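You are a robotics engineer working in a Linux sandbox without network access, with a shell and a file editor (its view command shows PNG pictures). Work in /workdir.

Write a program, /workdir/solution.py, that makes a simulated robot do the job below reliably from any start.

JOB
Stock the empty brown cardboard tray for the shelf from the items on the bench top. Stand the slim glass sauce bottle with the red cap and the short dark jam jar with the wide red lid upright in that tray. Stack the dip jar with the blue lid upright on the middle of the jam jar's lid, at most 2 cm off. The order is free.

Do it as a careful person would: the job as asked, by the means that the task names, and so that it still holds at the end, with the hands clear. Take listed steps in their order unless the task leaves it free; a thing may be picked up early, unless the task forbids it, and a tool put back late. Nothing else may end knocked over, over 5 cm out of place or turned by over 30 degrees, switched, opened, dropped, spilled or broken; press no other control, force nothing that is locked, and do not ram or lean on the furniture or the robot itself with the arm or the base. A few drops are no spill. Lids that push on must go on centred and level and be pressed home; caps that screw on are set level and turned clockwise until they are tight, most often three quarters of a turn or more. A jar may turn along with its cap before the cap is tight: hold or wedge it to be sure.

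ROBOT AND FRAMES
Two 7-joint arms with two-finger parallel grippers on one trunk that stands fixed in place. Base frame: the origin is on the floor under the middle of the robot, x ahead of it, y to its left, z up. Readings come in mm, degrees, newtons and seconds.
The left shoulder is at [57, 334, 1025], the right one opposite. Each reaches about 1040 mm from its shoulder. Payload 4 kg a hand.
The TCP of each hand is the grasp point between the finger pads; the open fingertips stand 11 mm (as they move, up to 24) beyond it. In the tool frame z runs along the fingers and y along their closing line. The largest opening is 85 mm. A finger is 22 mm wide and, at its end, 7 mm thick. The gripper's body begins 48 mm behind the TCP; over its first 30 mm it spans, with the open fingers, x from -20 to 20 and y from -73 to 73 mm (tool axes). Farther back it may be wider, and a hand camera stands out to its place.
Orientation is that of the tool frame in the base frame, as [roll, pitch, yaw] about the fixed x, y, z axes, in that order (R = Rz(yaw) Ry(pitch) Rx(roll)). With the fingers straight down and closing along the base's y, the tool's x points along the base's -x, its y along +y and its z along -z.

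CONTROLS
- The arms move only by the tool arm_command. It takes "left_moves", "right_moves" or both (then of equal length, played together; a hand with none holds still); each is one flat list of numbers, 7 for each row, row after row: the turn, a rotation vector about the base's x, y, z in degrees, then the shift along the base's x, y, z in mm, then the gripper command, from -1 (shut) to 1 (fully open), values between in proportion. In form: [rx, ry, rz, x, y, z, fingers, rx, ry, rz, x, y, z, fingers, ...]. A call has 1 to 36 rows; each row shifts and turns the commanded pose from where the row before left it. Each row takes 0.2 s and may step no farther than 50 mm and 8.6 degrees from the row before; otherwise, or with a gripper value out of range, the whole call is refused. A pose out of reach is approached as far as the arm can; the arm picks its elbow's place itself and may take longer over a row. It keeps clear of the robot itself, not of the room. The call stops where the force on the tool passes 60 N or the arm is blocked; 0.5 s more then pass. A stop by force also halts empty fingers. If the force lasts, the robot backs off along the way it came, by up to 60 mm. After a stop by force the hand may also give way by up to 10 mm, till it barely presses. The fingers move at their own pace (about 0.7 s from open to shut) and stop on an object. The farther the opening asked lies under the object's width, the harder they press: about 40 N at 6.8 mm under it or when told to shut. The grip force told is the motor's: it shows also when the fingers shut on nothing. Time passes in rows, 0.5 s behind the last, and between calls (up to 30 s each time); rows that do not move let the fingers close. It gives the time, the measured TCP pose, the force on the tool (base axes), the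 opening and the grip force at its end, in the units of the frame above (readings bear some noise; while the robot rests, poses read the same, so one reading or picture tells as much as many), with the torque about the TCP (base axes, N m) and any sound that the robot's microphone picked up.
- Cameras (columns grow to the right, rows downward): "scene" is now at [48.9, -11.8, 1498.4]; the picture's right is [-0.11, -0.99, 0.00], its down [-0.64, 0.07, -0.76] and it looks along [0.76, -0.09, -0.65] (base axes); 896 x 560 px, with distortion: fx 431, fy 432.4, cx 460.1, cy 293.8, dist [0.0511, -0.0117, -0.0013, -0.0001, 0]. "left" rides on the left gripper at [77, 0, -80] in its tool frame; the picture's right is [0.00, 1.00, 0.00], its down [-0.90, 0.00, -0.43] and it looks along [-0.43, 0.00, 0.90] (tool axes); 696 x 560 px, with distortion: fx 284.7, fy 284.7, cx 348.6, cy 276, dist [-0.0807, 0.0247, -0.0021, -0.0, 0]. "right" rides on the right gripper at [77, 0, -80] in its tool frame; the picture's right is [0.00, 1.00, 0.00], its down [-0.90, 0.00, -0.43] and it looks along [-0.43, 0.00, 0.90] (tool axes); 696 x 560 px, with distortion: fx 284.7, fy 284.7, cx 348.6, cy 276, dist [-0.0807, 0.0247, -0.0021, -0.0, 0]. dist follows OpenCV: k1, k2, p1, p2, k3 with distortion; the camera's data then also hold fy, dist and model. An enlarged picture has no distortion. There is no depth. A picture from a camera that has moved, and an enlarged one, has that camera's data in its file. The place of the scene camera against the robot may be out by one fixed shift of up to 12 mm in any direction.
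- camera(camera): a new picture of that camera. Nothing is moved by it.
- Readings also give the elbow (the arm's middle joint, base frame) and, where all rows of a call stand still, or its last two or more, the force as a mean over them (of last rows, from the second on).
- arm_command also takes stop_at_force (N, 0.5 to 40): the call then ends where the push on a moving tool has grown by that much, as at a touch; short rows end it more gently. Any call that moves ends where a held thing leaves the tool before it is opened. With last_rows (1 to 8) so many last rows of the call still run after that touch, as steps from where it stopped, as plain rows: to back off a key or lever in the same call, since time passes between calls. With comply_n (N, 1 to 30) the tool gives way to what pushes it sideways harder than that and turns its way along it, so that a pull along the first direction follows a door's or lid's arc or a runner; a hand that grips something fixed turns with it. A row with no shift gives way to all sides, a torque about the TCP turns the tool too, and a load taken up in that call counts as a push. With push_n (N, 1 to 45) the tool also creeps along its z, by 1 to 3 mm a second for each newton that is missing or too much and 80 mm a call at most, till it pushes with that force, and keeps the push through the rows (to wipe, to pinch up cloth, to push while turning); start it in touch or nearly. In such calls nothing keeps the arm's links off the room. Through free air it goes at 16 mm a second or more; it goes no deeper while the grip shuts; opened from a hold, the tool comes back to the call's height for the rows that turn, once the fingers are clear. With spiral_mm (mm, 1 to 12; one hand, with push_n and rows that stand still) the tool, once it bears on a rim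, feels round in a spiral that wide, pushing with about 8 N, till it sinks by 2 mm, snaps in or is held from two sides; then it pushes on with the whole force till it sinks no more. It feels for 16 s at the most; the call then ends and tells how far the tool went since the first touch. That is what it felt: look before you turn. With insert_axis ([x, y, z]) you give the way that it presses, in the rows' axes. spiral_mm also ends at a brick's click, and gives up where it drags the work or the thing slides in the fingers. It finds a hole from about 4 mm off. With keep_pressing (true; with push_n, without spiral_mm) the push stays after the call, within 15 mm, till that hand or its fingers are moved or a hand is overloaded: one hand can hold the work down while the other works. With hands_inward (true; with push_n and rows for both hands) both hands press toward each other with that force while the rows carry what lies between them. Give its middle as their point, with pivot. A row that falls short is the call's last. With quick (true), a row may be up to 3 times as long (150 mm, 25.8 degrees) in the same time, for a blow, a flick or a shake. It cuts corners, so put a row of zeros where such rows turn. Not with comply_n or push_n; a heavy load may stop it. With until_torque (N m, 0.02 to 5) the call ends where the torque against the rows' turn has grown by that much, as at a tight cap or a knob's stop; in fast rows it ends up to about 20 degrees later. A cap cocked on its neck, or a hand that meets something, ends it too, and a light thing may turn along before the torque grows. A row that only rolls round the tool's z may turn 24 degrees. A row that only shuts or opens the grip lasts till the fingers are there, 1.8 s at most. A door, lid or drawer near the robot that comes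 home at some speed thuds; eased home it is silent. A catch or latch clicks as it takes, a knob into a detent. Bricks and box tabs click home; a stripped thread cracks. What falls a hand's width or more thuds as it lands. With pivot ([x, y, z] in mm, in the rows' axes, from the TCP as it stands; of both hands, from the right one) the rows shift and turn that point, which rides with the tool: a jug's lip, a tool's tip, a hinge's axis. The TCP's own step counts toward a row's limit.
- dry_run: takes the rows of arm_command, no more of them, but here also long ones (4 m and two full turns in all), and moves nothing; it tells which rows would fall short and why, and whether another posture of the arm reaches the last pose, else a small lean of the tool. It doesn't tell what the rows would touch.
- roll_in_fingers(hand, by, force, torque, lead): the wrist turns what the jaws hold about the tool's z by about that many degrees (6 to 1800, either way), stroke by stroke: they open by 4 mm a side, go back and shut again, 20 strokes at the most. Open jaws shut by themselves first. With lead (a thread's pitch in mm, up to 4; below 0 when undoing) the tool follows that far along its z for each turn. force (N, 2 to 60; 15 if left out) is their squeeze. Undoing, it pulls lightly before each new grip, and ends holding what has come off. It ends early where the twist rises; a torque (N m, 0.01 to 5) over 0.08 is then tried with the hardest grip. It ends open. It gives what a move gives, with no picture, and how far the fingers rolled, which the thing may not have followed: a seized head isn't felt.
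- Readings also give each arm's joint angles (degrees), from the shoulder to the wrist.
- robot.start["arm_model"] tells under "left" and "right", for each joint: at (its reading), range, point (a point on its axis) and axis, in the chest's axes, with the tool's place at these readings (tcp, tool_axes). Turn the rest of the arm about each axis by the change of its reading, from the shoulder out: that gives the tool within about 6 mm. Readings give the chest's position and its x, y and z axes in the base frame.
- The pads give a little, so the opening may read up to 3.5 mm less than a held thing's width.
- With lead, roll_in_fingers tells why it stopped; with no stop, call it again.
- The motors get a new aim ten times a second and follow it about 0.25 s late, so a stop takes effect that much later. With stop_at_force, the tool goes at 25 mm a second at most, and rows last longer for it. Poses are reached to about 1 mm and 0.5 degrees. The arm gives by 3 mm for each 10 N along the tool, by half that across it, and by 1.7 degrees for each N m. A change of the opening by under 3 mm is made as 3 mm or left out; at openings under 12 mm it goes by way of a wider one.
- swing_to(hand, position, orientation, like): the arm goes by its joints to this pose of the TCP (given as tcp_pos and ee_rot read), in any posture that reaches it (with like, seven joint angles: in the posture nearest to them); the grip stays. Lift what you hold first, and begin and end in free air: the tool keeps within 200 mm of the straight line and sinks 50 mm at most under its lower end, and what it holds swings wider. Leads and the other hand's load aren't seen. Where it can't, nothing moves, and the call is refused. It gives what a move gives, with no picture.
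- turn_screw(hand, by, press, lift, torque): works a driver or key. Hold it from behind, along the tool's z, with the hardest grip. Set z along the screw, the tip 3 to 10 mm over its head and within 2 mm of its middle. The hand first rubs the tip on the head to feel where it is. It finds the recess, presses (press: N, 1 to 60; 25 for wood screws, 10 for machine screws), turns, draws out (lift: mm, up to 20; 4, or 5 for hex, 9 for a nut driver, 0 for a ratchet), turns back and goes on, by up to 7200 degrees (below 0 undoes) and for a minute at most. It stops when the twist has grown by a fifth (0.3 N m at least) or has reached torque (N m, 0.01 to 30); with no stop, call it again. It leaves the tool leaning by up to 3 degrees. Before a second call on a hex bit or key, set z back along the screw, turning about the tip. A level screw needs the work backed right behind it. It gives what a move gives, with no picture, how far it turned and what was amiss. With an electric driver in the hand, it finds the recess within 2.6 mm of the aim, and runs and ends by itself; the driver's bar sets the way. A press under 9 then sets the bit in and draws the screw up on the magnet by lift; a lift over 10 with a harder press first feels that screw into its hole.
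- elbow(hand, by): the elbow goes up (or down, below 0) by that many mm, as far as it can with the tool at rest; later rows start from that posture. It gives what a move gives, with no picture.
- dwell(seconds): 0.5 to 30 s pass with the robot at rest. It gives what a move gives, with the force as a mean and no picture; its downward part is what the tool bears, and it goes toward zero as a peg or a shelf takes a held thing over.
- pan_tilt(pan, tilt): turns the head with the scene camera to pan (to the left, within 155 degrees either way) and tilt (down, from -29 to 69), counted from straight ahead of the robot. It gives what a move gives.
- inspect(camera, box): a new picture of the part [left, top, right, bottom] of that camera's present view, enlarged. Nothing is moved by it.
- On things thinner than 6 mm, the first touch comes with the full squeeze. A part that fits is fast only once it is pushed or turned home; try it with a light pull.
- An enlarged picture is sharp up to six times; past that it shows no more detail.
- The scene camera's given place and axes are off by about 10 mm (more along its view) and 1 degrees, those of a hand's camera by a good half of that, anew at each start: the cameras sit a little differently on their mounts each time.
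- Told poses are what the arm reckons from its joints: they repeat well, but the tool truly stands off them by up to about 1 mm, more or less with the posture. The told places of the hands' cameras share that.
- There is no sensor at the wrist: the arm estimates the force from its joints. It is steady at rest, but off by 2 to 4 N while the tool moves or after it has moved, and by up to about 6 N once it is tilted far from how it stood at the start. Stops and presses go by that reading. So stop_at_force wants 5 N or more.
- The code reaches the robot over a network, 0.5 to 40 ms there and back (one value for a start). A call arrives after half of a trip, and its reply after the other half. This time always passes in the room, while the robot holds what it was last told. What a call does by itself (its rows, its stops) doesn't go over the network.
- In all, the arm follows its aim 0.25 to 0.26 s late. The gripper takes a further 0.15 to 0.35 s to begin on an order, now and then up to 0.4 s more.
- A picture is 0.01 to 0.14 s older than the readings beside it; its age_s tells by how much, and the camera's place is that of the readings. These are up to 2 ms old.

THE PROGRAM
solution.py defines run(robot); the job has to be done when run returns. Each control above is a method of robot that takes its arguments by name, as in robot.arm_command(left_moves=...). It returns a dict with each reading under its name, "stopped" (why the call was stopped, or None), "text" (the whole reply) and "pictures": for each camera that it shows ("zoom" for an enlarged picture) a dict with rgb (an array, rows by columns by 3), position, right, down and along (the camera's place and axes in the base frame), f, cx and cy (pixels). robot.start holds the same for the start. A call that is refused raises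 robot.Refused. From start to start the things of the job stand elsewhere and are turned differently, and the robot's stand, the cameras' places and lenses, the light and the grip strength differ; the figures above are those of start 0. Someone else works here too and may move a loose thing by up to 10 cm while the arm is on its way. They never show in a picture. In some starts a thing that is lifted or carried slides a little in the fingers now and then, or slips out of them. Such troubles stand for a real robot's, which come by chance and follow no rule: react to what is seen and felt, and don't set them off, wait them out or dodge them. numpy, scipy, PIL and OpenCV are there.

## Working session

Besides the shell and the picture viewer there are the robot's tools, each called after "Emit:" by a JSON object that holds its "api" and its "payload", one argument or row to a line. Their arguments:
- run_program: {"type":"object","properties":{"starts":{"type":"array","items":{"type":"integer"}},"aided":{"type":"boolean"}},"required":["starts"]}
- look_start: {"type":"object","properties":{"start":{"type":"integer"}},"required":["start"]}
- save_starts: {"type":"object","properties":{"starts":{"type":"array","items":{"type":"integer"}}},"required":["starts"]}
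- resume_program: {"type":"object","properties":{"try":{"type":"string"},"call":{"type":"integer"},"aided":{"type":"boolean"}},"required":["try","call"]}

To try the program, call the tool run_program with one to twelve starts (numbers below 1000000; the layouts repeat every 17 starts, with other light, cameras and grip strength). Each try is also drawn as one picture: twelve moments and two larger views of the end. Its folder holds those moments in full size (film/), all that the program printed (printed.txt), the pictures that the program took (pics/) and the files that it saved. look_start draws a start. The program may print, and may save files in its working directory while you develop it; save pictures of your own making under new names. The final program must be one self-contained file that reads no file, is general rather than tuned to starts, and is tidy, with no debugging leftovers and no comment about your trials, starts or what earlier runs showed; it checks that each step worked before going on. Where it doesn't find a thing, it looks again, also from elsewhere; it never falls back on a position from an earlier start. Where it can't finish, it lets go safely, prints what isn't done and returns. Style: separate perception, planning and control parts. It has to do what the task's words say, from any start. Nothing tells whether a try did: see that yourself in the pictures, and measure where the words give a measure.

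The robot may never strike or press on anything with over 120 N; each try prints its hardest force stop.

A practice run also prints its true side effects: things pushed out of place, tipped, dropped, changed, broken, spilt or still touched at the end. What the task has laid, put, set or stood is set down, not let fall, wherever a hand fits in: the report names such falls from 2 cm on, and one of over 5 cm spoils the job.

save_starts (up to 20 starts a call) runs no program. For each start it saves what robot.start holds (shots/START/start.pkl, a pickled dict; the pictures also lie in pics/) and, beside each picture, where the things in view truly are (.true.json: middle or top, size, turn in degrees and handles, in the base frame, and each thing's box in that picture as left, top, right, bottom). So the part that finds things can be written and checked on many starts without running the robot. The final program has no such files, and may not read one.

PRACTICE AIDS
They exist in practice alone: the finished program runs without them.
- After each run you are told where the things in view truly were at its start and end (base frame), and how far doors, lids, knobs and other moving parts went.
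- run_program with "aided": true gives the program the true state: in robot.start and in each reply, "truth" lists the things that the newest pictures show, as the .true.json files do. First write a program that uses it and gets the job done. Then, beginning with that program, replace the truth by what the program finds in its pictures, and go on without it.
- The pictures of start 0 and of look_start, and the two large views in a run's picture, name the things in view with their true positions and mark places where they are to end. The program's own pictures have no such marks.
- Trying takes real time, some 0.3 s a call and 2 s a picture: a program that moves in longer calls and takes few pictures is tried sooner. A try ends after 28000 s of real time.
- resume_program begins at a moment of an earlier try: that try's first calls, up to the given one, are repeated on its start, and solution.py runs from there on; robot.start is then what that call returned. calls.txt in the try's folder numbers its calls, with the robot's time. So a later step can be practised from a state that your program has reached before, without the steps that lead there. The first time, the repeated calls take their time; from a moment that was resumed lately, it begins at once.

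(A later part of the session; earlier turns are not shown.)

Emit:
{"api": "run_program", "payload": {
  "starts": [108,109,110,111,112,113,114,115,116,117],
  "aided": true
}}

```text
start 108: the program ran to its end; ended at 233 s after 246 calls; force stops 0; side effects: none; picture: runs/011_start108/film.png
truly, at the start (base frame, mm): red chilli sauce bottle middle [585.0, -401.0, 857.0], turned 88.0 degrees; delivery tray top [604.0, -31.0, 764.0], turned 1.0 degrees; small jam jar middle [661.0, 156.0, 809.0], turned 148.0 degrees; mint dip jar middle [532.0, -283.0, 810.0], turned 9.0 degrees; small jam lid middle [661.0, 156.0, 855.0], turned 148.0 degrees; cardboard delivery tray middle [604.0, -31.0, 782.0], turned 1.0 degrees; red chilli sauce cap middle [585.0, -401.0, 948.0], turned 88.0 degrees
truly, at the end (base frame, mm): red chilli sauce bottle middle [697.0, -74.0, 861.0], turned 118.0 degrees; delivery tray top [604.0, -31.0, 764.0], turned 1.0 degrees; small jam jar middle [586.0, 2.0, 813.0], turned 133.0 degrees; mint dip jar middle [587.0, 0.0, 915.0], turned 40.0 degrees; small jam lid middle [586.0, 2.0, 859.0], turned 133.0 degrees; red chilli sauce cap middle [697.0, -74.0, 952.0], turned 118.0 degrees; mint dip lid middle [587.0, 0.0, 960.0], turned 40.0 degrees; microfibre cloth middle [829.0, -399.0, 773.0], its own corners [[839.0, -330.0, 763.0], [908.0, -427.0, 774.0], [835.0, -513.0, 778.0], [715.0, -352.0, 763.0]], 56% lying open
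truly, parts that move: relish carton front flap turns from 0 (shut) to 150 (open) degrees: -0 at the start, -0 to -0 on the way, -0 at the end; left stock cupboard door turns from 0 (shut) to 108 (open) degrees: 0 at the start, 0 to 0 on the way, 0 at the end; right stock cupboard door turns from 0 (shut) to 108 (open) degrees: 0 at the start, 0 to 0 on the way, 0 at the end
Looking again: the left arm stopped short: the held thing left the tool.
Looking again: the left arm stopped short: the held thing left the tool.
Looking again: the right arm stopped short: the held thing left the tool.
Looking again: the left arm stopped short: the held thing left the tool.
Done: bottle and jam jar stand in the tray, the dip jar 2 mm off the lid's middle.

start 109: the program ran to its end; ended at 165 s after 186 calls; force stops 0; side effects: none; picture: runs/011_start109/film.png
truly, at the start (base frame, mm): red chilli sauce bottle middle [665.0, -438.0, 857.0], turned 147.0 degrees; delivery tray top [750.0, 0.0, 764.0], turned -90.0 degrees; small jam jar middle [801.0, 236.0, 809.0], turned 178.0 degrees; mint dip jar middle [758.0, -460.0, 810.0], turned -91.0 degrees; small jam lid middle [801.0, 236.0, 855.0], turned 178.0 degrees; red chilli sauce cap middle [665.0, -438.0, 948.0], turned 147.0 degrees
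truly, at the end (base frame, mm): red chilli sauce bottle middle [796.0, -89.0, 861.0], turned -143.0 degrees; delivery tray top [750.0, 0.0, 764.0], turned -90.0 degrees; small jam jar middle [739.0, 6.0, 813.0], turned 157.0 degrees; mint dip jar middle [739.0, 6.0, 915.0], turned -54.0 degrees; small jam lid middle [739.0, 6.0, 859.0], turned 157.0 degrees
truly, parts that move: relish carton front flap turns from 0 (shut) to 150 (open) degrees: -0 at the start, -0 to -0 on the way, -0 at the end; clear key slides from 0 (shut) to 3 (open) mm: -0 at the start, -0 to -0 on the way, -0 at the end; print key slides from 0 (shut) to 3 (open) mm: -0 at the start, -0 to -0 on the way, -0 at the end; power switch slides from 0 (shut) to 10 (open) mm: 10 at the start, 10 to 10 on the way, 10 at the end; check scale tare button slides from 0 (shut) to 2 (open) mm: -0 at the start, -0 to -0 on the way, -0 at the end; spray bottle trigger turns from 0 (shut) to 20 (open) degrees: -0 at the start, -0 to -0 on the way, -0 at the end; right stock cupboard door turns from 0 (shut) to 108 (open) degrees: 0 at the start, 0 to 0 on the way, 0 at the end
Looking again: the right arm stopped short: the held thing left the tool.
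Looking again: the right arm stopped short: the held thing left the tool.
Done: bottle and jam jar stand in the tray, the dip jar 4 mm off the lid's middle.

start 110: the program ran to its end; ended at 149 s after 163 calls; force stops 0; side effects: jam s tipped; picture: runs/011_start110/film.png
truly, at the start (base frame, mm): red chilli sauce bottle middle [652.0, -248.0, 857.0], turned 105.0 degrees; delivery tray top [697.0, -45.0, 764.0], turned -100.0 degrees; small jam jar middle [703.0, 173.0, 809.0], turned 92.0 degrees; mint dip jar middle [690.0, -455.0, 810.0], turned -98.0 degrees; small jam lid middle [703.0, 173.0, 855.0], turned 92.0 degrees; red chilli sauce cap middle [652.0, -248.0, 948.0], turned 105.0 degrees
truly, at the end (base frame, mm): red chilli sauce bottle middle [730.0, -143.0, 861.0], turned 22.0 degrees; delivery tray top [708.0, -48.0, 764.0], turned -100.0 degrees; small jam jar middle [772.0, 163.0, 795.0], turned 79.0 degrees; mint dip jar middle [690.0, -455.0, 810.0], turned -98.0 degrees; small jam lid middle [818.0, 154.0, 796.0], turned 79.0 degrees; mint dip lid middle [690.0, -455.0, 854.0], turned -98.0 degrees; red chilli sauce cap middle [730.0, -143.0, 952.0], turned 22.0 degrees
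truly, parts that move: left stock cupboard door turns from 0 (shut) to 108 (open) degrees: 0 at the start, 0 to 0 on the way, 0 at the end
Looking again: the right arm stopped short: the held thing left the tool.
Looking again: the left arm stopped short: stopped in row 3 (left hand): the held thing left the tool; the commanded pose is now the measured one.
Looking again: no hand can take the jam jar to its place.
Looking again: no hand can take the jam jar to its place.
Looking again: no hand can take the jam jar to its place.
Looking again: no hand can take the jam jar to its place.
Looking again: no hand can take the jam jar to its place.
Looking again: no hand can take the jam jar to its place.
Looking again: no hand can take the jam jar to its place.
Looking again: no hand can take the jam jar to its place.
Looking again: no hand can take the jam jar to its place.
Looking again: no hand can take the jam jar to its place.
Looking again: no hand can take the jam jar to its place.
Looking again: no hand can take the jam jar to its place.
Looking again: no hand can take the jam jar to its place.
Looking again: no hand can take the jam jar to its place.
Looking again: no hand can take the jam jar to its place.
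Not done: the jam jar is not upright in the tray; the dip jar is not stacked on the jam jar in the tray.

start 111: the program ran to its end; ended at 145 s after 161 calls; force stops 0; side effects: none; picture: runs/011_start111/film.png
truly, at the start (base frame, mm): red chilli sauce bottle middle [578.0, -374.0, 857.0], turned -71.0 degrees; delivery tray top [700.0, 0.0, 764.0], turned -90.0 degrees; small jam jar middle [738.0, 212.0, 809.0], turned 97.0 degrees; mint dip jar middle [611.0, -457.0, 810.0], turned 179.0 degrees; small jam lid middle [738.0, 212.0, 855.0], turned 97.0 degrees; red chilli sauce cap middle [578.0, -374.0, 948.0], turned -71.0 degrees; mint dip lid middle [611.0, -457.0, 854.0], turned 179.0 degrees
truly, at the end (base frame, mm): red chilli sauce bottle middle [748.0, -91.0, 861.0], turned -48.0 degrees; delivery tray top [700.0, 0.0, 764.0], turned -90.0 degrees; small jam jar middle [684.0, 44.0, 813.0], turned 82.0 degrees; mint dip jar middle [688.0, 47.0, 915.0], turned -135.0 degrees; small jam lid middle [684.0, 44.0, 859.0], turned 82.0 degrees; red chilli sauce cap middle [748.0, -91.0, 952.0], turned -48.0 degrees; mint dip lid middle [688.0, 47.0, 960.0], turned -135.0 degrees
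truly, parts that move: relish carton front flap turns from 0 (shut) to 150 (open) degrees: -0 at the start, -0 to -0 on the way, -0 at the end; clear key slides from 0 (shut) to 3 (open) mm: -0 at the start, -0 to -0 on the way, -0 at the end; power switch slides from 0 (shut) to 10 (open) mm: 10 at the start, 10 to 10 on the way, 10 at the end; print key slides from 0 (shut) to 3 (open) mm: -0 at the start, -0 to -0 on the way, -0 at the end; left stock cupboard door turns from 0 (shut) to 108 (open) degrees: 0 at the start, 0 to 0 on the way, 0 at the end; check scale tare button slides from 0 (shut) to 2 (open) mm: -0 at the start, -0 to -0 on the way, -0 at the end; right stock cupboard door turns from 0 (shut) to 108 (open) degrees: 0 at the start, 0 to 0 on the way, 0 at the end
Looking again: the right arm stopped short: the held thing left the tool.
Done: bottle and jam jar stand in the tray, the dip jar 4 mm off the lid's middle.

start 112: the program ran to its end; ended at 373 s after 426 calls; force stops 0; side effects: none; picture: runs/011_start112/film.png
truly, at the start (base frame, mm): red chilli sauce bottle middle [664.0, -401.0, 857.0], turned -157.0 degrees; delivery tray top [750.0, 50.0, 764.0], turned -90.0 degrees; small jam jar middle [766.0, 267.0, 809.0], turned 114.0 degrees; mint dip jar middle [749.0, -327.0, 810.0], turned -8.0 degrees; small jam lid middle [766.0, 267.0, 855.0], turned 114.0 degrees; red chilli sauce cap middle [664.0, -401.0, 948.0], turned -157.0 degrees
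truly, at the end (base frame, mm): red chilli sauce bottle middle [797.0, -29.0, 861.0], turned -66.0 degrees; delivery tray top [751.0, 61.0, 764.0], turned -90.0 degrees; small jam jar middle [752.0, 63.0, 813.0], turned 92.0 degrees; mint dip jar middle [758.0, 68.0, 915.0], turned -46.0 degrees; small jam lid middle [752.0, 63.0, 859.0], turned 92.0 degrees; mint dip lid middle [758.0, 68.0, 960.0], turned -46.0 degrees
truly, parts that move: relish carton front flap turns from 0 (shut) to 150 (open) degrees: -0 at the start, -0 to -0 on the way, -0 at the end; clear key slides from 0 (shut) to 3 (open) mm: -0 at the start, -0 to -0 on the way, -0 at the end; power switch slides from 0 (shut) to 10 (open) mm: 10 at the start, 10 to 10 on the way, 10 at the end; print key slides from 0 (shut) to 3 (open) mm: -0 at the start, -0 to -0 on the way, -0 at the end; left stock cupboard door turns from 0 (shut) to 108 (open) degrees: 0 at the start, 0 to 0 on the way, 0 at the end; spray bottle trigger turns from 0 (shut) to 20 (open) degrees: -0 at the start, -0 to -0 on the way, -0 at the end; right stock cupboard door turns from 0 (shut) to 108 (open) degrees: 0 at the start, 0 to 0 on the way, 0 at the end
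Looking again: the right arm stopped short: the held thing left the tool.
Looking again: the right arm stopped short: the held thing left the tool.
Looking again: the left arm stopped short: the held thing left the tool.
Looking again: the left arm stopped short: the held thing left the tool.
Looking again: the sauce bottle doesn't show in the fingers.
Looking again: the sauce bottle doesn't show in the fingers.
Looking again: the left arm stopped short: stopped in row 3 (left hand): the held thing left the tool; the commanded pose is now the measured one.
Done: bottle and jam jar stand in the tray, the dip jar 6 mm off the lid's middle.

start 113: the program ran to its end; ended at 209 s after 207 calls; force stops 0; side effects: none; picture: runs/011_start113/film.png
truly, at the start (base frame, mm): red chilli sauce bottle middle [839.0, -276.0, 857.0], turned 146.0 degrees; delivery tray top [613.0, 40.0, 764.0], turned 93.0 degrees; small jam jar middle [713.0, 253.0, 809.0], turned 11.0 degrees; mint dip jar middle [648.0, -350.0, 810.0], turned 14.0 degrees; small jam lid middle [713.0, 253.0, 855.0], turned 11.0 degrees; cardboard delivery tray middle [613.0, 40.0, 782.0], turned 93.0 degrees
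truly, at the end (base frame, mm): red chilli sauce bottle middle [662.0, -50.0, 861.0], turned -133.0 degrees; delivery tray top [613.0, 39.0, 764.0], turned 93.0 degrees; small jam jar middle [619.0, 40.0, 813.0], turned -13.0 degrees; mint dip jar middle [617.0, 40.0, 915.0], turned 153.0 degrees; small jam lid middle [619.0, 40.0, 859.0], turned -13.0 degrees; mint dip lid middle [617.0, 40.0, 960.0], turned 153.0 degrees; red chilli sauce cap middle [662.0, -50.0, 952.0], turned -133.0 degrees; microfibre cloth middle [829.0, -399.0, 773.0], its own corners [[839.0, -330.0, 763.0], [908.0, -427.0, 774.0], [835.0, -513.0, 778.0], [715.0, -352.0, 763.0]], 56% lying open
truly, parts that move: relish carton front flap turns from 0 (shut) to 150 (open) degrees: -0 at the start, -0 to -0 on the way, -0 at the end; spray bottle trigger turns from 0 (shut) to 20 (open) degrees: -0 at the start, -0 to -0 on the way, -0 at the end; relish carton back flap turns from 0 (shut) to 150 (open) degrees: -0 at the start, -0 to -0 on the way, -0 at the end; relish carton right flap turns from 0 (shut) to 150 (open) degrees: -0 at the start, -0 to -0 on the way, -0 at the end; clear key slides from 0 (shut) to 3 (open) mm: -0 at the start, -0 to -0 on the way, -0 at the end; power switch slides from 0 (shut) to 10 (open) mm: 10 at the start, 10 to 10 on the way, 10 at the end; print key slides from 0 (shut) to 3 (open) mm: -0 at the start, -0 to -0 on the way, -0 at the end; check scale tare button slides from 0 (shut) to 2 (open) mm: -0 at the start, -0 to -0 on the way, -0 at the end
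Looking again: the right arm stopped short: out of reach.
Looking again: the right arm stopped short: out of reach.
Looking again: the left arm stopped short: the held thing left the tool.
Looking again: the right arm stopped short: the held thing left the tool.
Done: bottle and jam jar stand in the tray, the dip jar 4 mm off the lid's middle.

start 114: the program ran to its end; ended at 311 s after 347 calls; force stops 0; side effects: seat dip tipped; seat dip was dropped, not set down; picture: runs/011_start114/film.png
truly, at the start (base frame, mm): red chilli sauce bottle middle [666.0, -315.0, 857.0], turned 79.0 degrees; delivery tray top [588.0, 39.0, 764.0], turned 96.0 degrees; small jam jar middle [565.0, 269.0, 809.0], turned 66.0 degrees; mint dip jar middle [599.0, -407.0, 810.0], turned 18.0 degrees; small jam lid middle [565.0, 269.0, 855.0], turned 66.0 degrees; mint dip lid middle [599.0, -407.0, 854.0], turned 18.0 degrees; cardboard delivery tray middle [588.0, 39.0, 782.0], turned 96.0 degrees
truly, at the end (base frame, mm): red chilli sauce bottle middle [641.0, -48.0, 861.0], turned 104.0 degrees; small jam jar middle [570.0, 92.0, 813.0], turned 73.0 degrees; mint dip jar middle [569.0, 14.0, 796.0], turned -59.0 degrees; small jam lid middle [570.0, 92.0, 859.0], turned 73.0 degrees; red chilli sauce cap middle [641.0, -48.0, 952.0], turned 104.0 degrees
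truly, parts that move: spray bottle trigger turns from 0 (shut) to 20 (open) degrees: -0 at the start, -0 to -0 on the way, -0 at the end; relish carton front flap turns from 0 (shut) to 150 (open) degrees: -0 at the start, -0 to -0 on the way, -0 at the end; left stock cupboard door turns from 0 (shut) to 108 (open) degrees: 0 at the start, 0 to 0 on the way, 0 at the end; right stock cupboard door turns from 0 (shut) to 108 (open) degrees: 0 at the start, 0 to 0 on the way, 0 at the end; clear key slides from 0 (shut) to 3 (open) mm: -0 at the start, -0 to -0 on the way, -0 at the end; print key slides from 0 (shut) to 3 (open) mm: -0 at the start, -0 to -0 on the way, -0 at the end
Looking again: the right arm stopped short: the held thing left the tool.
Looking again: the left arm stopped short: the held thing left the tool.
Looking again: the right arm stopped short: the held thing left the tool.
Looking again: no hand can take the dip jar to its place.
Looking again: no hand can take the dip jar to its place.
Looking again: no hand can take the dip jar to its place.
Looking again: no hand can take the dip jar to its place.
Looking again: no hand can take the dip jar to its place.
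Looking again: no hand can take the dip jar to its place.
Looking again: no hand can take the dip jar to its place.
Looking again: no hand can take the dip jar to its place.
Looking again: no hand can take the dip jar to its place.
Looking again: no hand can take the dip jar to its place.
Looking again: no hand can take the dip jar to its place.
Looking again: no hand can take the dip jar to its place.
Looking again: no hand can take the dip jar to its place.
Not done: the dip jar is not stacked on the jam jar in the tray.

start 115: the program ran to its end; ended at 220 s after 240 calls; force stops 0; side effects: sauce red was dropped, not set down; jam s was dropped, not set down; red chilli sauce bottle was let fall 7 cm into its place; small jam jar was let fall 6 cm into its place; picture: runs/011_start115/film.png
truly, at the start (base frame, mm): red chilli sauce bottle middle [722.0, -327.0, 857.0], turned 37.0 degrees; delivery tray top [642.0, 21.0, 764.0], turned -90.0 degrees; small jam jar middle [615.0, 276.0, 809.0], turned -82.0 degrees; mint dip jar middle [599.0, -462.0, 810.0], turned 94.0 degrees; small jam lid middle [615.0, 276.0, 855.0], turned -82.0 degrees; mint dip lid middle [599.0, -462.0, 854.0], turned 94.0 degrees
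truly, at the end (base frame, mm): red chilli sauce bottle middle [688.0, -71.0, 861.0], turned 57.0 degrees; delivery tray top [642.0, 21.0, 764.0], turned -90.0 degrees; small jam jar middle [634.0, 57.0, 813.0], turned -99.0 degrees; mint dip jar middle [634.0, 57.0, 915.0], turned 138.0 degrees; small jam lid middle [634.0, 57.0, 859.0], turned -99.0 degrees; mint dip lid middle [634.0, 57.0, 960.0], turned 138.0 degrees; red chilli sauce cap middle [688.0, -71.0, 952.0], turned 57.0 degrees
truly, parts that move: spray bottle trigger turns from 0 (shut) to 20 (open) degrees: -0 at the start, -0 to -0 on the way, -0 at the end; relish carton front flap turns from 0 (shut) to 150 (open) degrees: -0 at the start, -0 to -0 on the way, -0 at the end; relish carton right flap turns from 0 (shut) to 150 (open) degrees: -0 at the start, -0 to -0 on the way, -0 at the end; clear key slides from 0 (shut) to 3 (open) mm: -0 at the start, -0 to -0 on the way, -0 at the end; power switch slides from 0 (shut) to 10 (open) mm: 10 at the start, 10 to 10 on the way, 10 at the end; left stock cupboard door turns from 0 (shut) to 108 (open) degrees: 0 at the start, 0 to 0 on the way, 0 at the end; right stock cupboard door turns from 0 (shut) to 108 (open) degrees: 0 at the start, 0 to 0 on the way, 0 at the end
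Looking again: the right arm stopped short: the held thing left the tool.
Looking again: the right arm stopped short: the held thing left the tool.
Looking again: the left arm stopped short: the held thing left the tool.
Looking again: the right arm stopped short: the held thing left the tool.
Done: bottle and jam jar stand in the tray, the dip jar 2 mm off the lid's middle.

start 116: the program ran to its end; ended at 162 s after 190 calls; force stops 0; side effects: jam s tipped; jam s was dropped, not set down; sauce red was dropped, not set down; red chilli sauce bottle was let fall 7 cm into its place; picture: runs/011_start116/film.png
truly, at the start (base frame, mm): red chilli sauce bottle middle [652.0, -211.0, 857.0], turned -134.0 degrees; delivery tray top [639.0, 84.0, 764.0], turned 80.0 degrees; small jam jar middle [728.0, 419.0, 809.0], turned -128.0 degrees; mint dip jar middle [633.0, -359.0, 810.0], turned -85.0 degrees; small jam lid middle [728.0, 419.0, 855.0], turned -128.0 degrees; mint dip lid middle [633.0, -359.0, 854.0], turned -85.0 degrees; cardboard delivery tray middle [639.0, 84.0, 782.0], turned 80.0 degrees
truly, at the end (base frame, mm): red chilli sauce bottle middle [669.0, -12.0, 861.0], turned -122.0 degrees; delivery tray top [639.0, 84.0, 764.0], turned 80.0 degrees; small jam jar middle [766.0, 290.0, 795.0], turned -112.0 degrees; mint dip jar middle [633.0, -359.0, 810.0], turned -85.0 degrees; small jam lid middle [810.0, 274.0, 796.0], turned -112.0 degrees; mint dip lid middle [633.0, -359.0, 854.0], turned -85.0 degrees
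truly, parts that move: clear key slides from 0 (shut) to 3 (open) mm: -0 at the start, -0 to -0 on the way, -0 at the end; power switch slides from 0 (shut) to 10 (open) mm: 10 at the start, 10 to 10 on the way, 10 at the end; print key slides from 0 (shut) to 3 (open) mm: -0 at the start, -0 to -0 on the way, -0 at the end; left stock cupboard door turns from 0 (shut) to 108 (open) degrees: 0 at the start, 0 to 0 on the way, 0 at the end
Looking again: the right arm stopped short: the held thing left the tool.
Looking again: the right arm stopped short: the held thing left the tool.
Looking again: the left arm stopped short: the held thing left the tool.
Looking again: no hand can take the jam jar to its place.
Looking again: no hand can take the jam jar to its place.
Looking again: no hand can take the jam jar to its place.
Looking again: no hand can take the jam jar to its place.
Looking again: no hand can take the jam jar to its place.
Looking again: no hand can take the jam jar to its place.
Looking again: no hand can take the jam jar to its place.
Looking again: no hand can take the jam jar to its place.
Looking again: no hand can take the jam jar to its place.
Looking again: no hand can take the jam jar to its place.
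Looking again: no hand can take the jam jar to its place.
Looking again: no hand can take the jam jar to its place.
Looking again: no hand can take the jam jar to its place.
Looking again: no hand can take the jam jar to its place.
Not done: the jam jar is not upright in the tray; the dip jar is not stacked on the jam jar in the tray.

start 117: the program ran to its end; ended at 153 s after 174 calls; force stops 0; side effects: jam s tipped; jam s was dropped, not set down; red chilli sauce bottle was let fall 4 cm into its place; picture: runs/011_start117/film.png
truly, at the start (base frame, mm): red chilli sauce bottle middle [680.0, -491.0, 857.0], turned -145.0 degrees; delivery tray top [686.0, 31.0, 764.0], turned -92.0 degrees; small jam jar middle [729.0, 343.0, 809.0], turned -165.0 degrees; mint dip jar middle [582.0, -418.0, 810.0], turned 118.0 degrees; small jam lid middle [729.0, 343.0, 855.0], turned -165.0 degrees; cardboard delivery tray middle [686.0, 31.0, 782.0], turned -92.0 degrees; mint dip lid middle [582.0, -418.0, 854.0], turned 118.0 degrees; red chilli sauce cap middle [680.0, -491.0, 948.0], turned -145.0 degrees
truly, at the end (base frame, mm): red chilli sauce bottle middle [737.0, -68.0, 861.0], turned 38.0 degrees; delivery tray top [688.0, 31.0, 764.0], turned -92.0 degrees; small jam jar middle [714.0, 13.0, 799.0], turned -133.0 degrees; mint dip jar middle [582.0, -418.0, 810.0], turned 118.0 degrees; small jam lid middle [748.0, -18.0, 800.0], turned -133.0 degrees; mint dip lid middle [582.0, -418.0, 854.0], turned 118.0 degrees; red chilli sauce cap middle [737.0, -68.0, 952.0], turned 38.0 degrees
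truly, parts that move: spray bottle trigger turns from 0 (shut) to 20 (open) degrees: -0 at the start, -0 to -0 on the way, -0 at the end; relish carton front flap turns from 0 (shut) to 150 (open) degrees: -0 at the start, -0 to -0 on the way, -0 at the end; left stock cupboard door turns from 0 (shut) to 108 (open) degrees: 0 at the start, 0 to 0 on the way, 0 at the end; clear key slides from 0 (shut) to 3 (open) mm: -0 at the start, -0 to -0 on the way, -0 at the end; power switch slides from 0 (shut) to 10 (open) mm: 10 at the start, 10 to 10 on the way, 10 at the end; print key slides from 0 (shut) to 3 (open) mm: -0 at the start, -0 to -0 on the way, -0 at the end
Looking again: the right arm stopped short: the held thing left the tool.
Looking again: the left arm stopped short: the held thing left the tool.
Looking again: no hand can take the jam jar to its place.
Looking again: no hand can take the jam jar to its place.
Looking again: no hand can take the jam jar to its place.
Looking again: no hand can take the jam jar to its place.
Looking again: no hand can take the jam jar to its place.
Looking again: no hand can take the jam jar to its place.
Looking again: no hand can take the jam jar to its place.
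Looking again: no hand can take the jam jar to its place.
Looking again: no hand can take the jam jar to its place.
Looking again: no hand can take the jam jar to its place.
Looking again: no hand can take the jam jar to its place.
Looking again: no hand can take the jam jar to its place.
Looking again: no hand can take the jam jar to its place.
Looking again: no hand can take the jam jar to its place.
Looking again: no hand can take the jam jar to its place.
Not done: the jam jar is not upright in the tray; the dip jar is not stacked on the jam jar in the tray.
```

```bash
cd /workdir && ls dev runs && cat dev/build.sh && wc -l dev/*.py && cat dev/p1.py
```

```text
dev:
aided0.py
build.sh
clean.py
col.py
dbg.py
last_sol.py
p1.py
p2.py
p3.py
p4.py
p5.py
t1.py
t2.py
t3.py
v1
x_drop.py
x_fault.py
x_ft.py
x_truthfallen.py

runs:
002_start0
003_start0
004_start0
005_start1
005_start10
005_start11
005_start12
005_start2
005_start3
005_start4
005_start5
005_start6
005_start7
005_start8
005_start9
006_start1004
007_start2006
007_start2007
007_start2008
007_start2009
007_start2010
007_start2011
007_start2012
007_start2013
007_start2014
007_start2015
007_start2016
007_start2017
008_start2013
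009_start1
009_start11
009_start4
009_start7
010_start100
010_start101
010_start102
010_start103
010_start104
010_start105
010_start106
010_start107
011_start108
011_start109
011_start110
011_start111
011_start112
011_start113
011_start114
011_start115
011_start116
011_start117
#!/bin/bash
cd /workdir/dev; cat p1.py p2.py p3.py p4.py p5.py > clean.py
if [ "$1" = clean ]; then cp clean.py ../solution.py; else cat clean.py dbg.py $1 > ../solution.py; fi
python3 -c "import runpy; runpy.run_path('/workdir/solution.py')" && wc -l clean.py
   122 dev/aided0.py
  1214 dev/clean.py
    16 dev/col.py
    48 dev/dbg.py
  1108 dev/last_sol.py
   178 dev/p1.py
   381 dev/p2.py
   274 dev/p3.py
    98 dev/p4.py
   283 dev/p5.py
    23 dev/t1.py
    31 dev/t2.py
    17 dev/t3.py
    25 dev/x_drop.py
    58 dev/x_fault.py
    86 dev/x_ft.py
    28 dev/x_truthfallen.py
  3990 total
"""Stock the cardboard tray: stand the sauce bottle and the jam jar in it, stack the dip jar on the jam jar.

Lengths are in mm and angles in degrees, in the robot's base frame unless stated otherwise.
"""
import itertools
from dataclasses import dataclass, replace
from functools import cache, cached_property

import cv2
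import numpy as np
from scipy.optimize import least_squares
from scipy.spatial.transform import Rotation

UP = np.array([0.0, 0.0, 1.0])
BENCH_Z = 760.0
TRAY_HALF = np.array([145.0, 100.0])
TRAY_WALL = 3.0
TRAY_RIM_Z = BENCH_Z + 45.0
TRAY_FLOOR_Z = BENCH_Z + 4.0


@dataclass(frozen=True)
class Product:
    """A jar or bottle: a round body under a coloured lid. Depths count down from its top."""
    name: str
    colour: str
    radius: float
    height: float
    lid_radius: float
    lid_height: float
    shoulder_depth: float
    grip_depth: float


BOTTLE = Product("sauce bottle", "red", 23.5, 197.0, 14.5, 19.0, 72.0, 10.0)
JAM = Product("jam jar", "red", 35.5, 101.0, 32.5, 12.0, 18.0, 31.0)
DIP = Product("dip jar", "blue", 32.0, 103.0, 31.0, 18.0, 18.0, 31.0)
PRODUCTS = (BOTTLE, JAM, DIP)


def direction(heading):
    return np.array([np.cos(np.radians(heading)), np.sin(np.radians(heading)), 0.0])


def heading_of(vector):
    return float(np.degrees(np.arctan2(vector[1], vector[0])))


def gap(a, b):
    """Level distance between two points."""
    return float(np.hypot(a[0] - b[0], a[1] - b[1]))


class Setback(Exception):
    """A step did not work; the robot has to look again before it goes on."""


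@dataclass
class Pose:
    """The tool centre point and the tool's orientation."""
    position: np.ndarray
    rotation: Rotation

    @classmethod
    def of(cls, position, heading, lean):
        """Fingers leaning from straight down toward the heading, closing level, with the camera on top."""
        return cls(np.array(position, float), Rotation.from_euler("ZYX", [heading, -lean, 180], degrees=True))

    @property
    def closing_line(self):
        return self.rotation.apply([0.0, 1.0, 0.0])

    def shifted(self, shift):
        return Pose(self.position + shift, self.rotation)

    def at_height(self, z):
        return self.shifted(UP * (z - self.position[2]))

    def rolled(self, angle):
        return Pose(self.position, self.rotation * Rotation.from_euler("z", angle, degrees=True))


@dataclass
class Item:
    """Where a product is: the middle of its lid and its axis, from the foot to the lid."""
    product: Product
    lid: np.ndarray
    axis: np.ndarray
    doubt: float = 0.0

    @classmethod
    def resting(cls, product, place, support_z, heading=0.0, tilt=0.0):
        """The product with its lid over that place, tilted toward the heading, on a level surface."""
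        axis = direction(heading) * np.sin(np.radians(tilt)) + UP * np.cos(np.radians(tilt))
        item = cls(product, np.array([place[0], place[1], 0.0]), axis)
        item.lid[2] = support_z - item.bottom_z
        return item

    def at_depth(self, depth):
        return self.lid + np.multiply.outer(self.product.lid_height / 2 - depth, self.axis)

    @property
    def top(self):
        return self.at_depth(0.0)

    @property
    def foot(self):
        return self.at_depth(self.product.height)

    @property
    def spine(self):
        return self.at_depth(np.linspace(0.0, self.product.height, 5))

    @property
    def tilt(self):
        return float(np.degrees(np.arccos(np.clip(self.axis[2], -1, 1))))

    @property
    def fallen(self):
        return self.tilt > 20

    @property
    def bulge(self):
        """How far the body stands out above and below its axis."""
        return self.product.radius * np.hypot(*self.axis[:2])

    @property
    def bottom_z(self):
        return min(self.foot[2], self.at_depth(self.product.shoulder_depth)[2]) - self.bulge

    @property
    def top_z(self):
        return max(self.foot[2], self.top[2]) + self.bulge

    def seen_from(self, pose):
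        """The item in the frame of a tool at that pose."""
        back = pose.rotation.inv()
        return Item(self.product, back.apply(self.lid - pose.position), back.apply(self.axis))

    def centred(self):
        """An item given in the tool's frame, as the fingers square it up when they shut."""
        axis = self.axis * [1, 0, 1]
        return Item(self.product, self.lid * [1, 0, 1], axis / np.linalg.norm(axis))

    def carried_to(self, pose):
        """An item given in the tool's frame, with the tool at that pose."""
        return Item(self.product, pose.position + pose.rotation.apply(self.lid), pose.rotation.apply(self.axis))


@dataclass
class Tray:
    """The tray's middle on its floor and the heading of its long side."""
    centre: np.ndarray
    heading: float

    @property
    def axes(self):
        return np.array([direction(self.heading), direction(self.heading + 90)])

    def room(self, points):
        """Distance from points to the nearest wall; below zero outside the tray."""
        return (TRAY_HALF - TRAY_WALL - np.abs((points - self.centre) @ self.axes.T)).min(axis=-1)

    def support_z(self, point):
        return TRAY_FLOOR_Z if self.room(point) > 0 else BENCH_Z


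class Bench:
    """What is known of the bench: the tray, the items that are not in a hand, and its front edge."""

    def __init__(self):
        self.tray = None
        self.items = {}
        self.edge_x = None

    def others(self, *products):
        return [item for product, item in self.items.items() if product not in products]
```

```bash
cd /workdir && cat dev/p2.py
```

```text
# ---------------------------------------------------------------- perception

SEARCH_X = np.arange(400.0, 1000.0, 4.0)
SEARCH_Y = np.arange(-720.0, 820.0, 4.0)
CELL = 4.0
RING = np.array([direction(a)[:2] for a in np.arange(0, 360, 10)])
MOUNT_SPREAD = {"scene": np.array([9, 9, 13, 0.8, 0.8, 0.8]),
                "left": np.array([4.5, 4.5, 9, 0.4, 0.4, 0.4]),
                "right": np.array([4.5, 4.5, 9, 0.4, 0.4, 0.4])}


class View:
    """One picture, undistorted and white-balanced, with its camera's place, which is known to within slack."""

    def __init__(self, camera, picture, mount, slack):
        self.camera = camera
        self.slack = slack
        self.focus = np.array([picture["f"], picture.get("fy", picture["f"])])
        self.middle = np.array([picture["cx"], picture["cy"]])
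        self.told_position = np.array(picture["position"], float)
        self.told_axes = Rotation.from_matrix(np.array([picture[k] for k in ("right", "down", "along")]).T)
        lens = np.diag([*self.focus, 1.0])
        lens[:2, 2] = self.middle
        self.rgb = cv2.undistort(np.ascontiguousarray(picture["rgb"]), lens,
                                 np.array(picture.get("dist", np.zeros(5)), float))
        self.size = np.array(self.rgb.shape[1::-1])
        self.place(mount)

    def place(self, mount):
        """Apply a correction of the camera's mount: a shift and a turn in the camera's own axes."""
        self.position = self.told_position + self.told_axes.apply(mount[:3])
        self.axes = (self.told_axes * Rotation.from_rotvec(mount[3:], degrees=True)).as_matrix()

    def project(self, points):
        local = (points - self.position) @ self.axes
        return self.middle + self.focus * local[..., :2] / np.maximum(local[..., 2:], 1.0)

    def range_to(self, point):
        return float(np.linalg.norm(point - self.position))

    def shows(self, pixels, border=3):
        return ((pixels >= border) & (pixels < self.size - border)).all(axis=-1)

    @cached_property
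    def colours(self):
        """How red, blue and brown each pixel is, from 0 to 1."""
        rgb = cv2.GaussianBlur(self.rgb.astype(np.float32), (0, 0), 0.7)
        sample = rgb[::4, ::4].reshape(-1, 3)
        bright = sample.max(axis=1)
        grey = sample[(np.ptp(sample, axis=1) < 0.3 * bright + 1) & (bright < 250)]
        white = np.median(grey[grey.sum(axis=1) >= np.percentile(grey.sum(axis=1), 70)], axis=0)
        r, g, b = np.moveaxis(rgb * (160 / np.maximum(white, 1)), 2, 0)
        maps = {"red": (r - g - np.abs(g - b)) / (r + g + 30) / 0.4,
                "blue": (b - g - 2 * np.abs(g - r)) / (b + g + 30) / 0.45,
                "brown": (r - b - 3 * np.abs(g - b - 0.55 * (r - b))) / (r + b + 20) / 0.2}
        return {name: np.clip(strength, 0, 1).astype(np.float32) for name, strength in maps.items()}

    def sample(self, colour, pixels):
        return cv2.remap(self.colours[colour], np.clip(pixels, -9, 9999).astype(np.float32), None, cv2.INTER_LINEAR)

    def from_above(self, colour, z):
        """The colour's strength on the level plane at height z, over the search grid."""
        x, y = np.meshgrid(SEARCH_X, SEARCH_Y, indexing="ij")
        return self.sample(colour, self.project(np.dstack([x, y, np.full_like(x, z)])))


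class Outline:
    """Points round the outline of a convex shape in a view, each with the colour edge found near it."""
    POINTS = 64

    def __init__(self, view, colour, corners, reach):
        self.view = view
        pixels = view.project(corners)
        hull = cv2.convexHull(pixels.astype(np.float32), returnPoints=False).ravel()
        following = np.roll(hull, -1)
        sides = pixels[following] - pixels[hull]
        lengths = np.linalg.norm(sides, axis=1) + 1e-9
        along = (np.arange(self.POINTS) + 0.5) / self.POINTS * lengths.sum()
        side = np.searchsorted(np.cumsum(lengths), along)
        self.first, self.second = hull[side], following[side]
        self.share = 1 - ((np.cumsum(lengths)[side] - along) / lengths[side])[:, None]
        self.normals = sides[side, ::-1] * [1, -1] / lengths[side, None]
        points = self.points(corners)
        offsets = np.arange(-reach - 2, reach + 2.1, 0.25)
        profile = view.sample(colour, points[:, None] + offsets[:, None] * self.normals[:, None])
        total = np.cumsum(np.pad(profile, ((0, 0), (1, 0))), axis=1)
        inside, outside = (total[:, 8:-9] - total[:, :-17]) / 8, (total[:, 17:] - total[:, 9:-8]) / 8
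        steps = (inside - outside) * (outside < 0.45)
        offsets = offsets[8:-8]
        best = np.argmax(steps * (1 - 0.3 * np.abs(offsets) / reach), axis=1)
        self.edges = points + offsets[best, None] * self.normals
        self.in_view = view.shows(self.edges)
        self.found = self.in_view & (steps[np.arange(self.POINTS), best] > 0.2)

    def points(self, corners):
        pixels = self.view.project(corners)
        return pixels[self.first] * (1 - self.share) + pixels[self.second] * self.share

    def misses(self, corners):
        return ((self.points(corners) - self.edges) * self.normals).sum(axis=1)[self.found]


def fit_outline(views, colour, shape, start, spread, reaches):
    """Adjust a shape's parameters until its outline lies on the colour's edges in the views.

    Returns the parameters and, for each view, the share of the outline that is matched.
    """
    values = start = np.array(start, float)
    for reach in reaches:
        outlines = [Outline(view, colour, shape(values), reach) for view in views]

        def misses(trial):
            corners = shape(trial)
            return np.concatenate([outline.misses(corners) for outline in outlines] + [(trial - start) / spread])

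        values = least_squares(misses, values, loss="cauchy", f_scale=max(0.8, reach / 4), max_nfev=12).x
    corners = shape(values)
    tolerances = [1.0 + 0.008 * min(np.ptp(view.project(corners), axis=0).max(), 250) for view in views]
    return values, np.array([(np.abs(outline.misses(corners)) < tolerance).sum() / Outline.POINTS
                             for outline, tolerance in zip(outlines, tolerances)])


def lid_corners(item):
    across = np.cross(item.axis, [1.0, 0.0, 0.0] if abs(item.axis[0]) < 0.7 else [0.0, 1.0, 0.0])
    across /= np.linalg.norm(across)
    ring = item.product.lid_radius * RING @ np.array([across, np.cross(item.axis, across)])
    return np.vstack([item.top + ring, 2 * item.lid - item.top + ring])


def tray_corners(values):
    tray = Tray(np.array([values[0], values[1], 0.0]), values[2])
    ring = tray.centre + np.array([[1, 1], [1, -1], [-1, -1], [-1, 1]]) * TRAY_HALF @ tray.axes
    return np.vstack([ring + UP * BENCH_Z, ring + UP * TRAY_RIM_Z])


def peaks(score, least, count, apart):
    """The places of the highest separate maxima of a map over the search grid."""
    score, found = score.copy(), []
    while len(found) < count and score.max() > least:
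        i, j = np.unravel_index(score.argmax(), score.shape)
        found.append(np.array([SEARCH_X[i], SEARCH_Y[j], 0.0]))
        cv2.circle(score, (int(j), int(i)), int(apart / CELL), -1.0, -1)
    return found


def contrast(strength, inside, around):
    """Mean strength inside a template, less that around it, with the template at each place."""
    return cv2.filter2D(strength, -1, inside / inside.sum() - around / around.sum(), borderType=cv2.BORDER_CONSTANT)


def lid_seeds(view, product, z):
    """Places where a patch of about the lid's size and colour shows, if it is at height z."""
    span = np.arange(-16, 17) * CELL
    radius = np.hypot(*np.meshgrid(span, span)) / product.lid_radius
    score = contrast(view.from_above(product.colour, z), radius < 1, (radius > 1.4) & (radius < 2))
    return peaks(score, 0.25, 3, 2 * product.lid_radius)


@dataclass
class Sighting:
    """A lid found in one view: its middle in the picture, its range by its size, and the outline's match."""
    view: View
    item: Item
    pixel: np.ndarray
    range: float
    match: float


def sight_standing(view, start):
    """Fit the lid of a standing item near a guess; None where no lid of that size is there."""
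    if not view.shows(view.project(start.lid), border=0):
        return None
    corners = lid_corners(start) - start.lid
    distance = view.range_to(start.lid)
    radius = view.focus[0] * start.product.lid_radius / distance
    reach = float(np.clip(0.4 * radius, 4, 24))
    size_slack = min(view.slack / distance, 0.2) + 1.0 / radius
    (dx, dy, growth), (match,) = fit_outline(
        [view], start.product.colour, lambda v: start.lid + [v[0], v[1], 0.0] + corners * (1 + v[2]),
        [0, 0, 0], np.array([30, 30, size_slack / 2]), (reach, reach / 2, 3))
    if match < 0.4 or abs(growth) > size_slack:
        return None
    lid = start.lid + [dx, dy, 0.0]
    item = Item(start.product, lid, UP, view.slack * (0.1 + distance / 1000) / match ** 2)
    return Sighting(view, item, view.project(lid), view.range_to(lid) / (1 + growth), match)


def sight_candidates(view, product, support_z, last):
    """All that looks like the product standing in a view; support_z gives the surface's height at a place."""
    seeds = lid_seeds(view, product, Item.resting(product, UP, support_z(UP)).lid[2])
    if last is not None and all(gap(seed, last.lid) > 4 for seed in seeds):
        seeds.append(last.lid)
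    sightings = [sight_standing(view, Item.resting(product, seed, support_z(seed))) for seed in seeds]
    return [sighting for sighting in sightings if sighting]


def agree(a, b):
    """Whether two estimates of an item can be the same place."""
    return np.linalg.norm(a.lid - b.lid) < min(10 + 2 * (a.doubt + b.doubt), 80)


def best_group(sightings, last):
    """The most convincing sightings that agree on a place, one a view at the most, and their score."""
    sightings = sorted(sightings, key=lambda s: s.match)
    scored = []
    for anchor in sightings:
        group = list({s.view: s for s in sightings if agree(s.item, anchor.item)}.values())
        scored.append((group, evidence(group) + 0.5 * bool(last and agree(anchor.item, last))))
    return max(scored, key=lambda pair: pair[1], default=([], 0.0))


def covers(item, sighting):
    """Whether the sighting lies on that item's lid."""
    view = sighting.view
    radius = view.focus[0] * item.product.lid_radius / view.range_to(item.lid)
    same_colour = item.product.colour == sighting.item.product.colour
    return same_colour and np.linalg.norm(view.project(item.lid) - sighting.pixel) < 0.8 * radius


def evidence(sightings):
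    return sum(sighting.match ** 2 for sighting in sightings)


def merge(sightings):
    weights = np.array([sighting.item.doubt ** -2.0 for sighting in sightings])
    lid = np.average([sighting.item.lid for sighting in sightings], axis=0, weights=weights ** 2)
    return Item(sightings[0].item.product, lid, UP, float(weights.max() ** -0.5))


def find_tray(views, last=None):
    """The tray as the views show it, or None."""
    span = np.arange(-56, 57) * CELL
    cells = np.dstack([*np.meshgrid(span, span, indexing="ij"), np.zeros((len(span),) * 2)])
    strength = np.max([view.from_above("brown", (BENCH_Z + TRAY_RIM_Z) / 2) for view in views], axis=0)
    ranked = []
    for heading in range(0, 180, 10):
        room = Tray(np.zeros(3), heading).room(cells)
        score = contrast(strength, room > 0, (room < -25) & (room > -50))
        ranked += [(score.max(), (*place[:2], heading)) for place in peaks(score, 0.2, 1, CELL)]
    starts = [start for _, start in sorted(ranked, reverse=True)[:2]]
    if last is not None:
        starts.append((*last.centre[:2], last.heading))
    best, best_evidence = None, 0.4
    for start in starts:
        fits = [fit_outline([view], "brown", tray_corners, start, np.array([40, 40, 10]), (24, 16, 8, 4))
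                for view in views]
        matches = np.array([match for _, (match,) in fits])
        if (matches ** 2).sum() > best_evidence:
            x, y, heading = np.average([values for values, _ in fits], axis=0,
                                       weights=matches ** 4 / [view.slack ** 2 for view in views])
            best, best_evidence = Tray(np.array([x, y, TRAY_FLOOR_Z]), heading), (matches ** 2).sum()
    return best


def find_edge(views):
    """How far ahead the bench's red front edge runs, or None."""
    profile = np.mean([view.from_above("red", BENCH_Z).mean(axis=1) for view in views], axis=0)
    return float(SEARCH_X[profile.argmax()]) + 10 if profile.max() > 0.1 else None


def fit_held(view, hold, pose):
    """The held item in the tool's frame and the match, allowing for a slide and a turn about the closing line."""
    def hold_at(values):
        return Item(hold.product, hold.lid + values[:3], Rotation.from_euler("y", values[3], degrees=True).apply(hold.axis))

    fits = [fit_outline([view], hold.product.colour, lambda v: lid_corners(hold_at(v).carried_to(pose)),
                        [*(-drop * hold.axis), 0], np.array([12, 10, 12, 8]), (24, 12, 6, 3)) for drop in (0, 15)]
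    values, (match,) = max(fits, key=lambda fit: fit[1][0])
    return hold_at(values), match


def hold_after_slide(first_hold, first_fit, fit):
    """The first hold, changed by as much as the fits differ.

    A lid's outline tells little of its tilt, a small cap's least of all, so a turn counts only
    where it is large or a jar has plainly slid.
    """
    slide = (fit.lid - first_fit.lid) * [1, 0, 1]
    turn, _ = Rotation.align_vectors(fit.axis, first_fit.axis)
    plain = np.linalg.norm(slide) > 2.2 and fit.product is not BOTTLE
    axis = turn.apply(first_hold.axis) if plain or np.degrees(turn.magnitude()) > 10 else first_hold.axis
    return Item(fit.product, first_hold.lid + slide, axis)


def solve_mounts(landmarks, mounts):
    """The mount corrections that make the sightings of each landmark agree, and the worst miss in pixels."""
    cameras = list(mounts)
    spread = np.concatenate([MOUNT_SPREAD[camera] for camera in cameras])
    views = {sighting.view for sightings in landmarks for sighting in sightings}

    def misses(values):
        for view in views:
            view.place(values[6 * cameras.index(view.camera):][:6])
        found = [0.6 * values[:len(spread)] / spread]
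        for sightings, place in zip(landmarks, values[len(spread):].reshape(-1, 2)):
            for s in sightings:
                lid = np.array([*place, s.item.lid[2]])
                radius = s.view.focus[0] * s.item.product.lid_radius / s.range
                found += [s.view.project(lid) - s.pixel, [radius * (s.view.range_to(lid) / s.range - 1)]]
        return np.concatenate(found)

    start = np.concatenate([mounts[camera] for camera in cameras] + [merge(s).lid[:2] for s in landmarks])
    solved = least_squares(misses, start, loss="soft_l1", f_scale=2.0, max_nfev=40).x
    worst = np.abs(misses(solved)[len(spread):]).max()
    return {camera: solved[6 * i:6 * i + 6] for i, camera in enumerate(cameras)}, worst


class Eyes:
    """Takes the pictures, calibrates the cameras on the lids that they see, and keeps the bench up to date."""

    def __init__(self, robot):
        self.robot = robot
        self.bench = Bench()
        self.mounts = {camera: np.zeros(6) for camera in MOUNT_SPREAD}
        self.calibrated = set()
        self.landmarks = []

    def look(self, camera):
        picture = self.robot.camera(camera=camera)["pictures"][camera]
        slack = 7.0 if camera in self.calibrated else 28.0
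        return View(camera, picture, self.mounts[camera], slack * (1.6 if camera == "scene" else 1.0))

    def look_round(self):
        return [self.look(camera) for camera in self.mounts]

    def sight(self, views, held=None):
        """The sightings of each product that stands on the bench, in the tray or on the jam jar.

        The clearest product is taken first, so that no lid is counted as two things.
        """
        bench = self.bench
        ground = bench.tray.support_z if bench.tray else lambda place: BENCH_Z
        pools = {}
        for product in PRODUCTS:
            if held and product is held.product:
                continue
            supports = [ground, lambda place: ground(place) + JAM.height] if product is DIP else [ground]
            pools[product] = [s for view in views for support in supports
                              for s in sight_candidates(view, product, support, bench.items.get(product))
                              if not (held and covers(held, s))]
        seen = {}
        while any(pools.values()):
            groups = {product: best_group(pool, bench.items.get(product)) for product, pool in pools.items()}
            product = max(groups, key=lambda p: groups[p][1])
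            seen[product] = taken = groups[product][0]
            pools = {p: [s for s in pool if not any(t.view is s.view and covers(t.item, s) for t in taken)]
                     for p, pool in pools.items() if p is not product}
        return seen

    def update(self, views, held=None):
        """Bring the bench up to date from the views; returns the sightings of each product that was seen."""
        bench = self.bench
        bench.tray = find_tray(views, bench.tray) or bench.tray
        seen = {}
        for product, sightings in self.sight(views, held).items():
            new, old = merge(sightings), bench.items.get(product)
            if evidence(sightings) < 0.7 and not (old and agree(new, old)):
                continue
            if old is None or new.doubt < 1.2 * old.doubt or np.linalg.norm(new.lid - old.lid) > new.doubt + old.doubt:
                bench.items[product] = new
            seen[product] = sightings
        return seen

    def calibrate(self, views, product=None):
        """Refine the mounts on views of a bench that stood still; False where they don't agree.

        A product that is named has to show in all of the views but one.
        """
        clear = {p: [s for s in sightings if s.match > 0.75] for p, sightings in self.sight(views).items()}
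        fresh = [sightings for sightings in clear.values() if len(sightings) > 1]
        if not fresh or (product and len(clear.get(product, [])) < len(views) - 1):
            return False
        mounts, worst = solve_mounts(self.landmarks + fresh, self.mounts)
        if worst < 3.5:
            self.landmarks += fresh
            self.mounts = mounts
        for view in views:
            view.place(self.mounts[view.camera])
        return worst < 3.5
```

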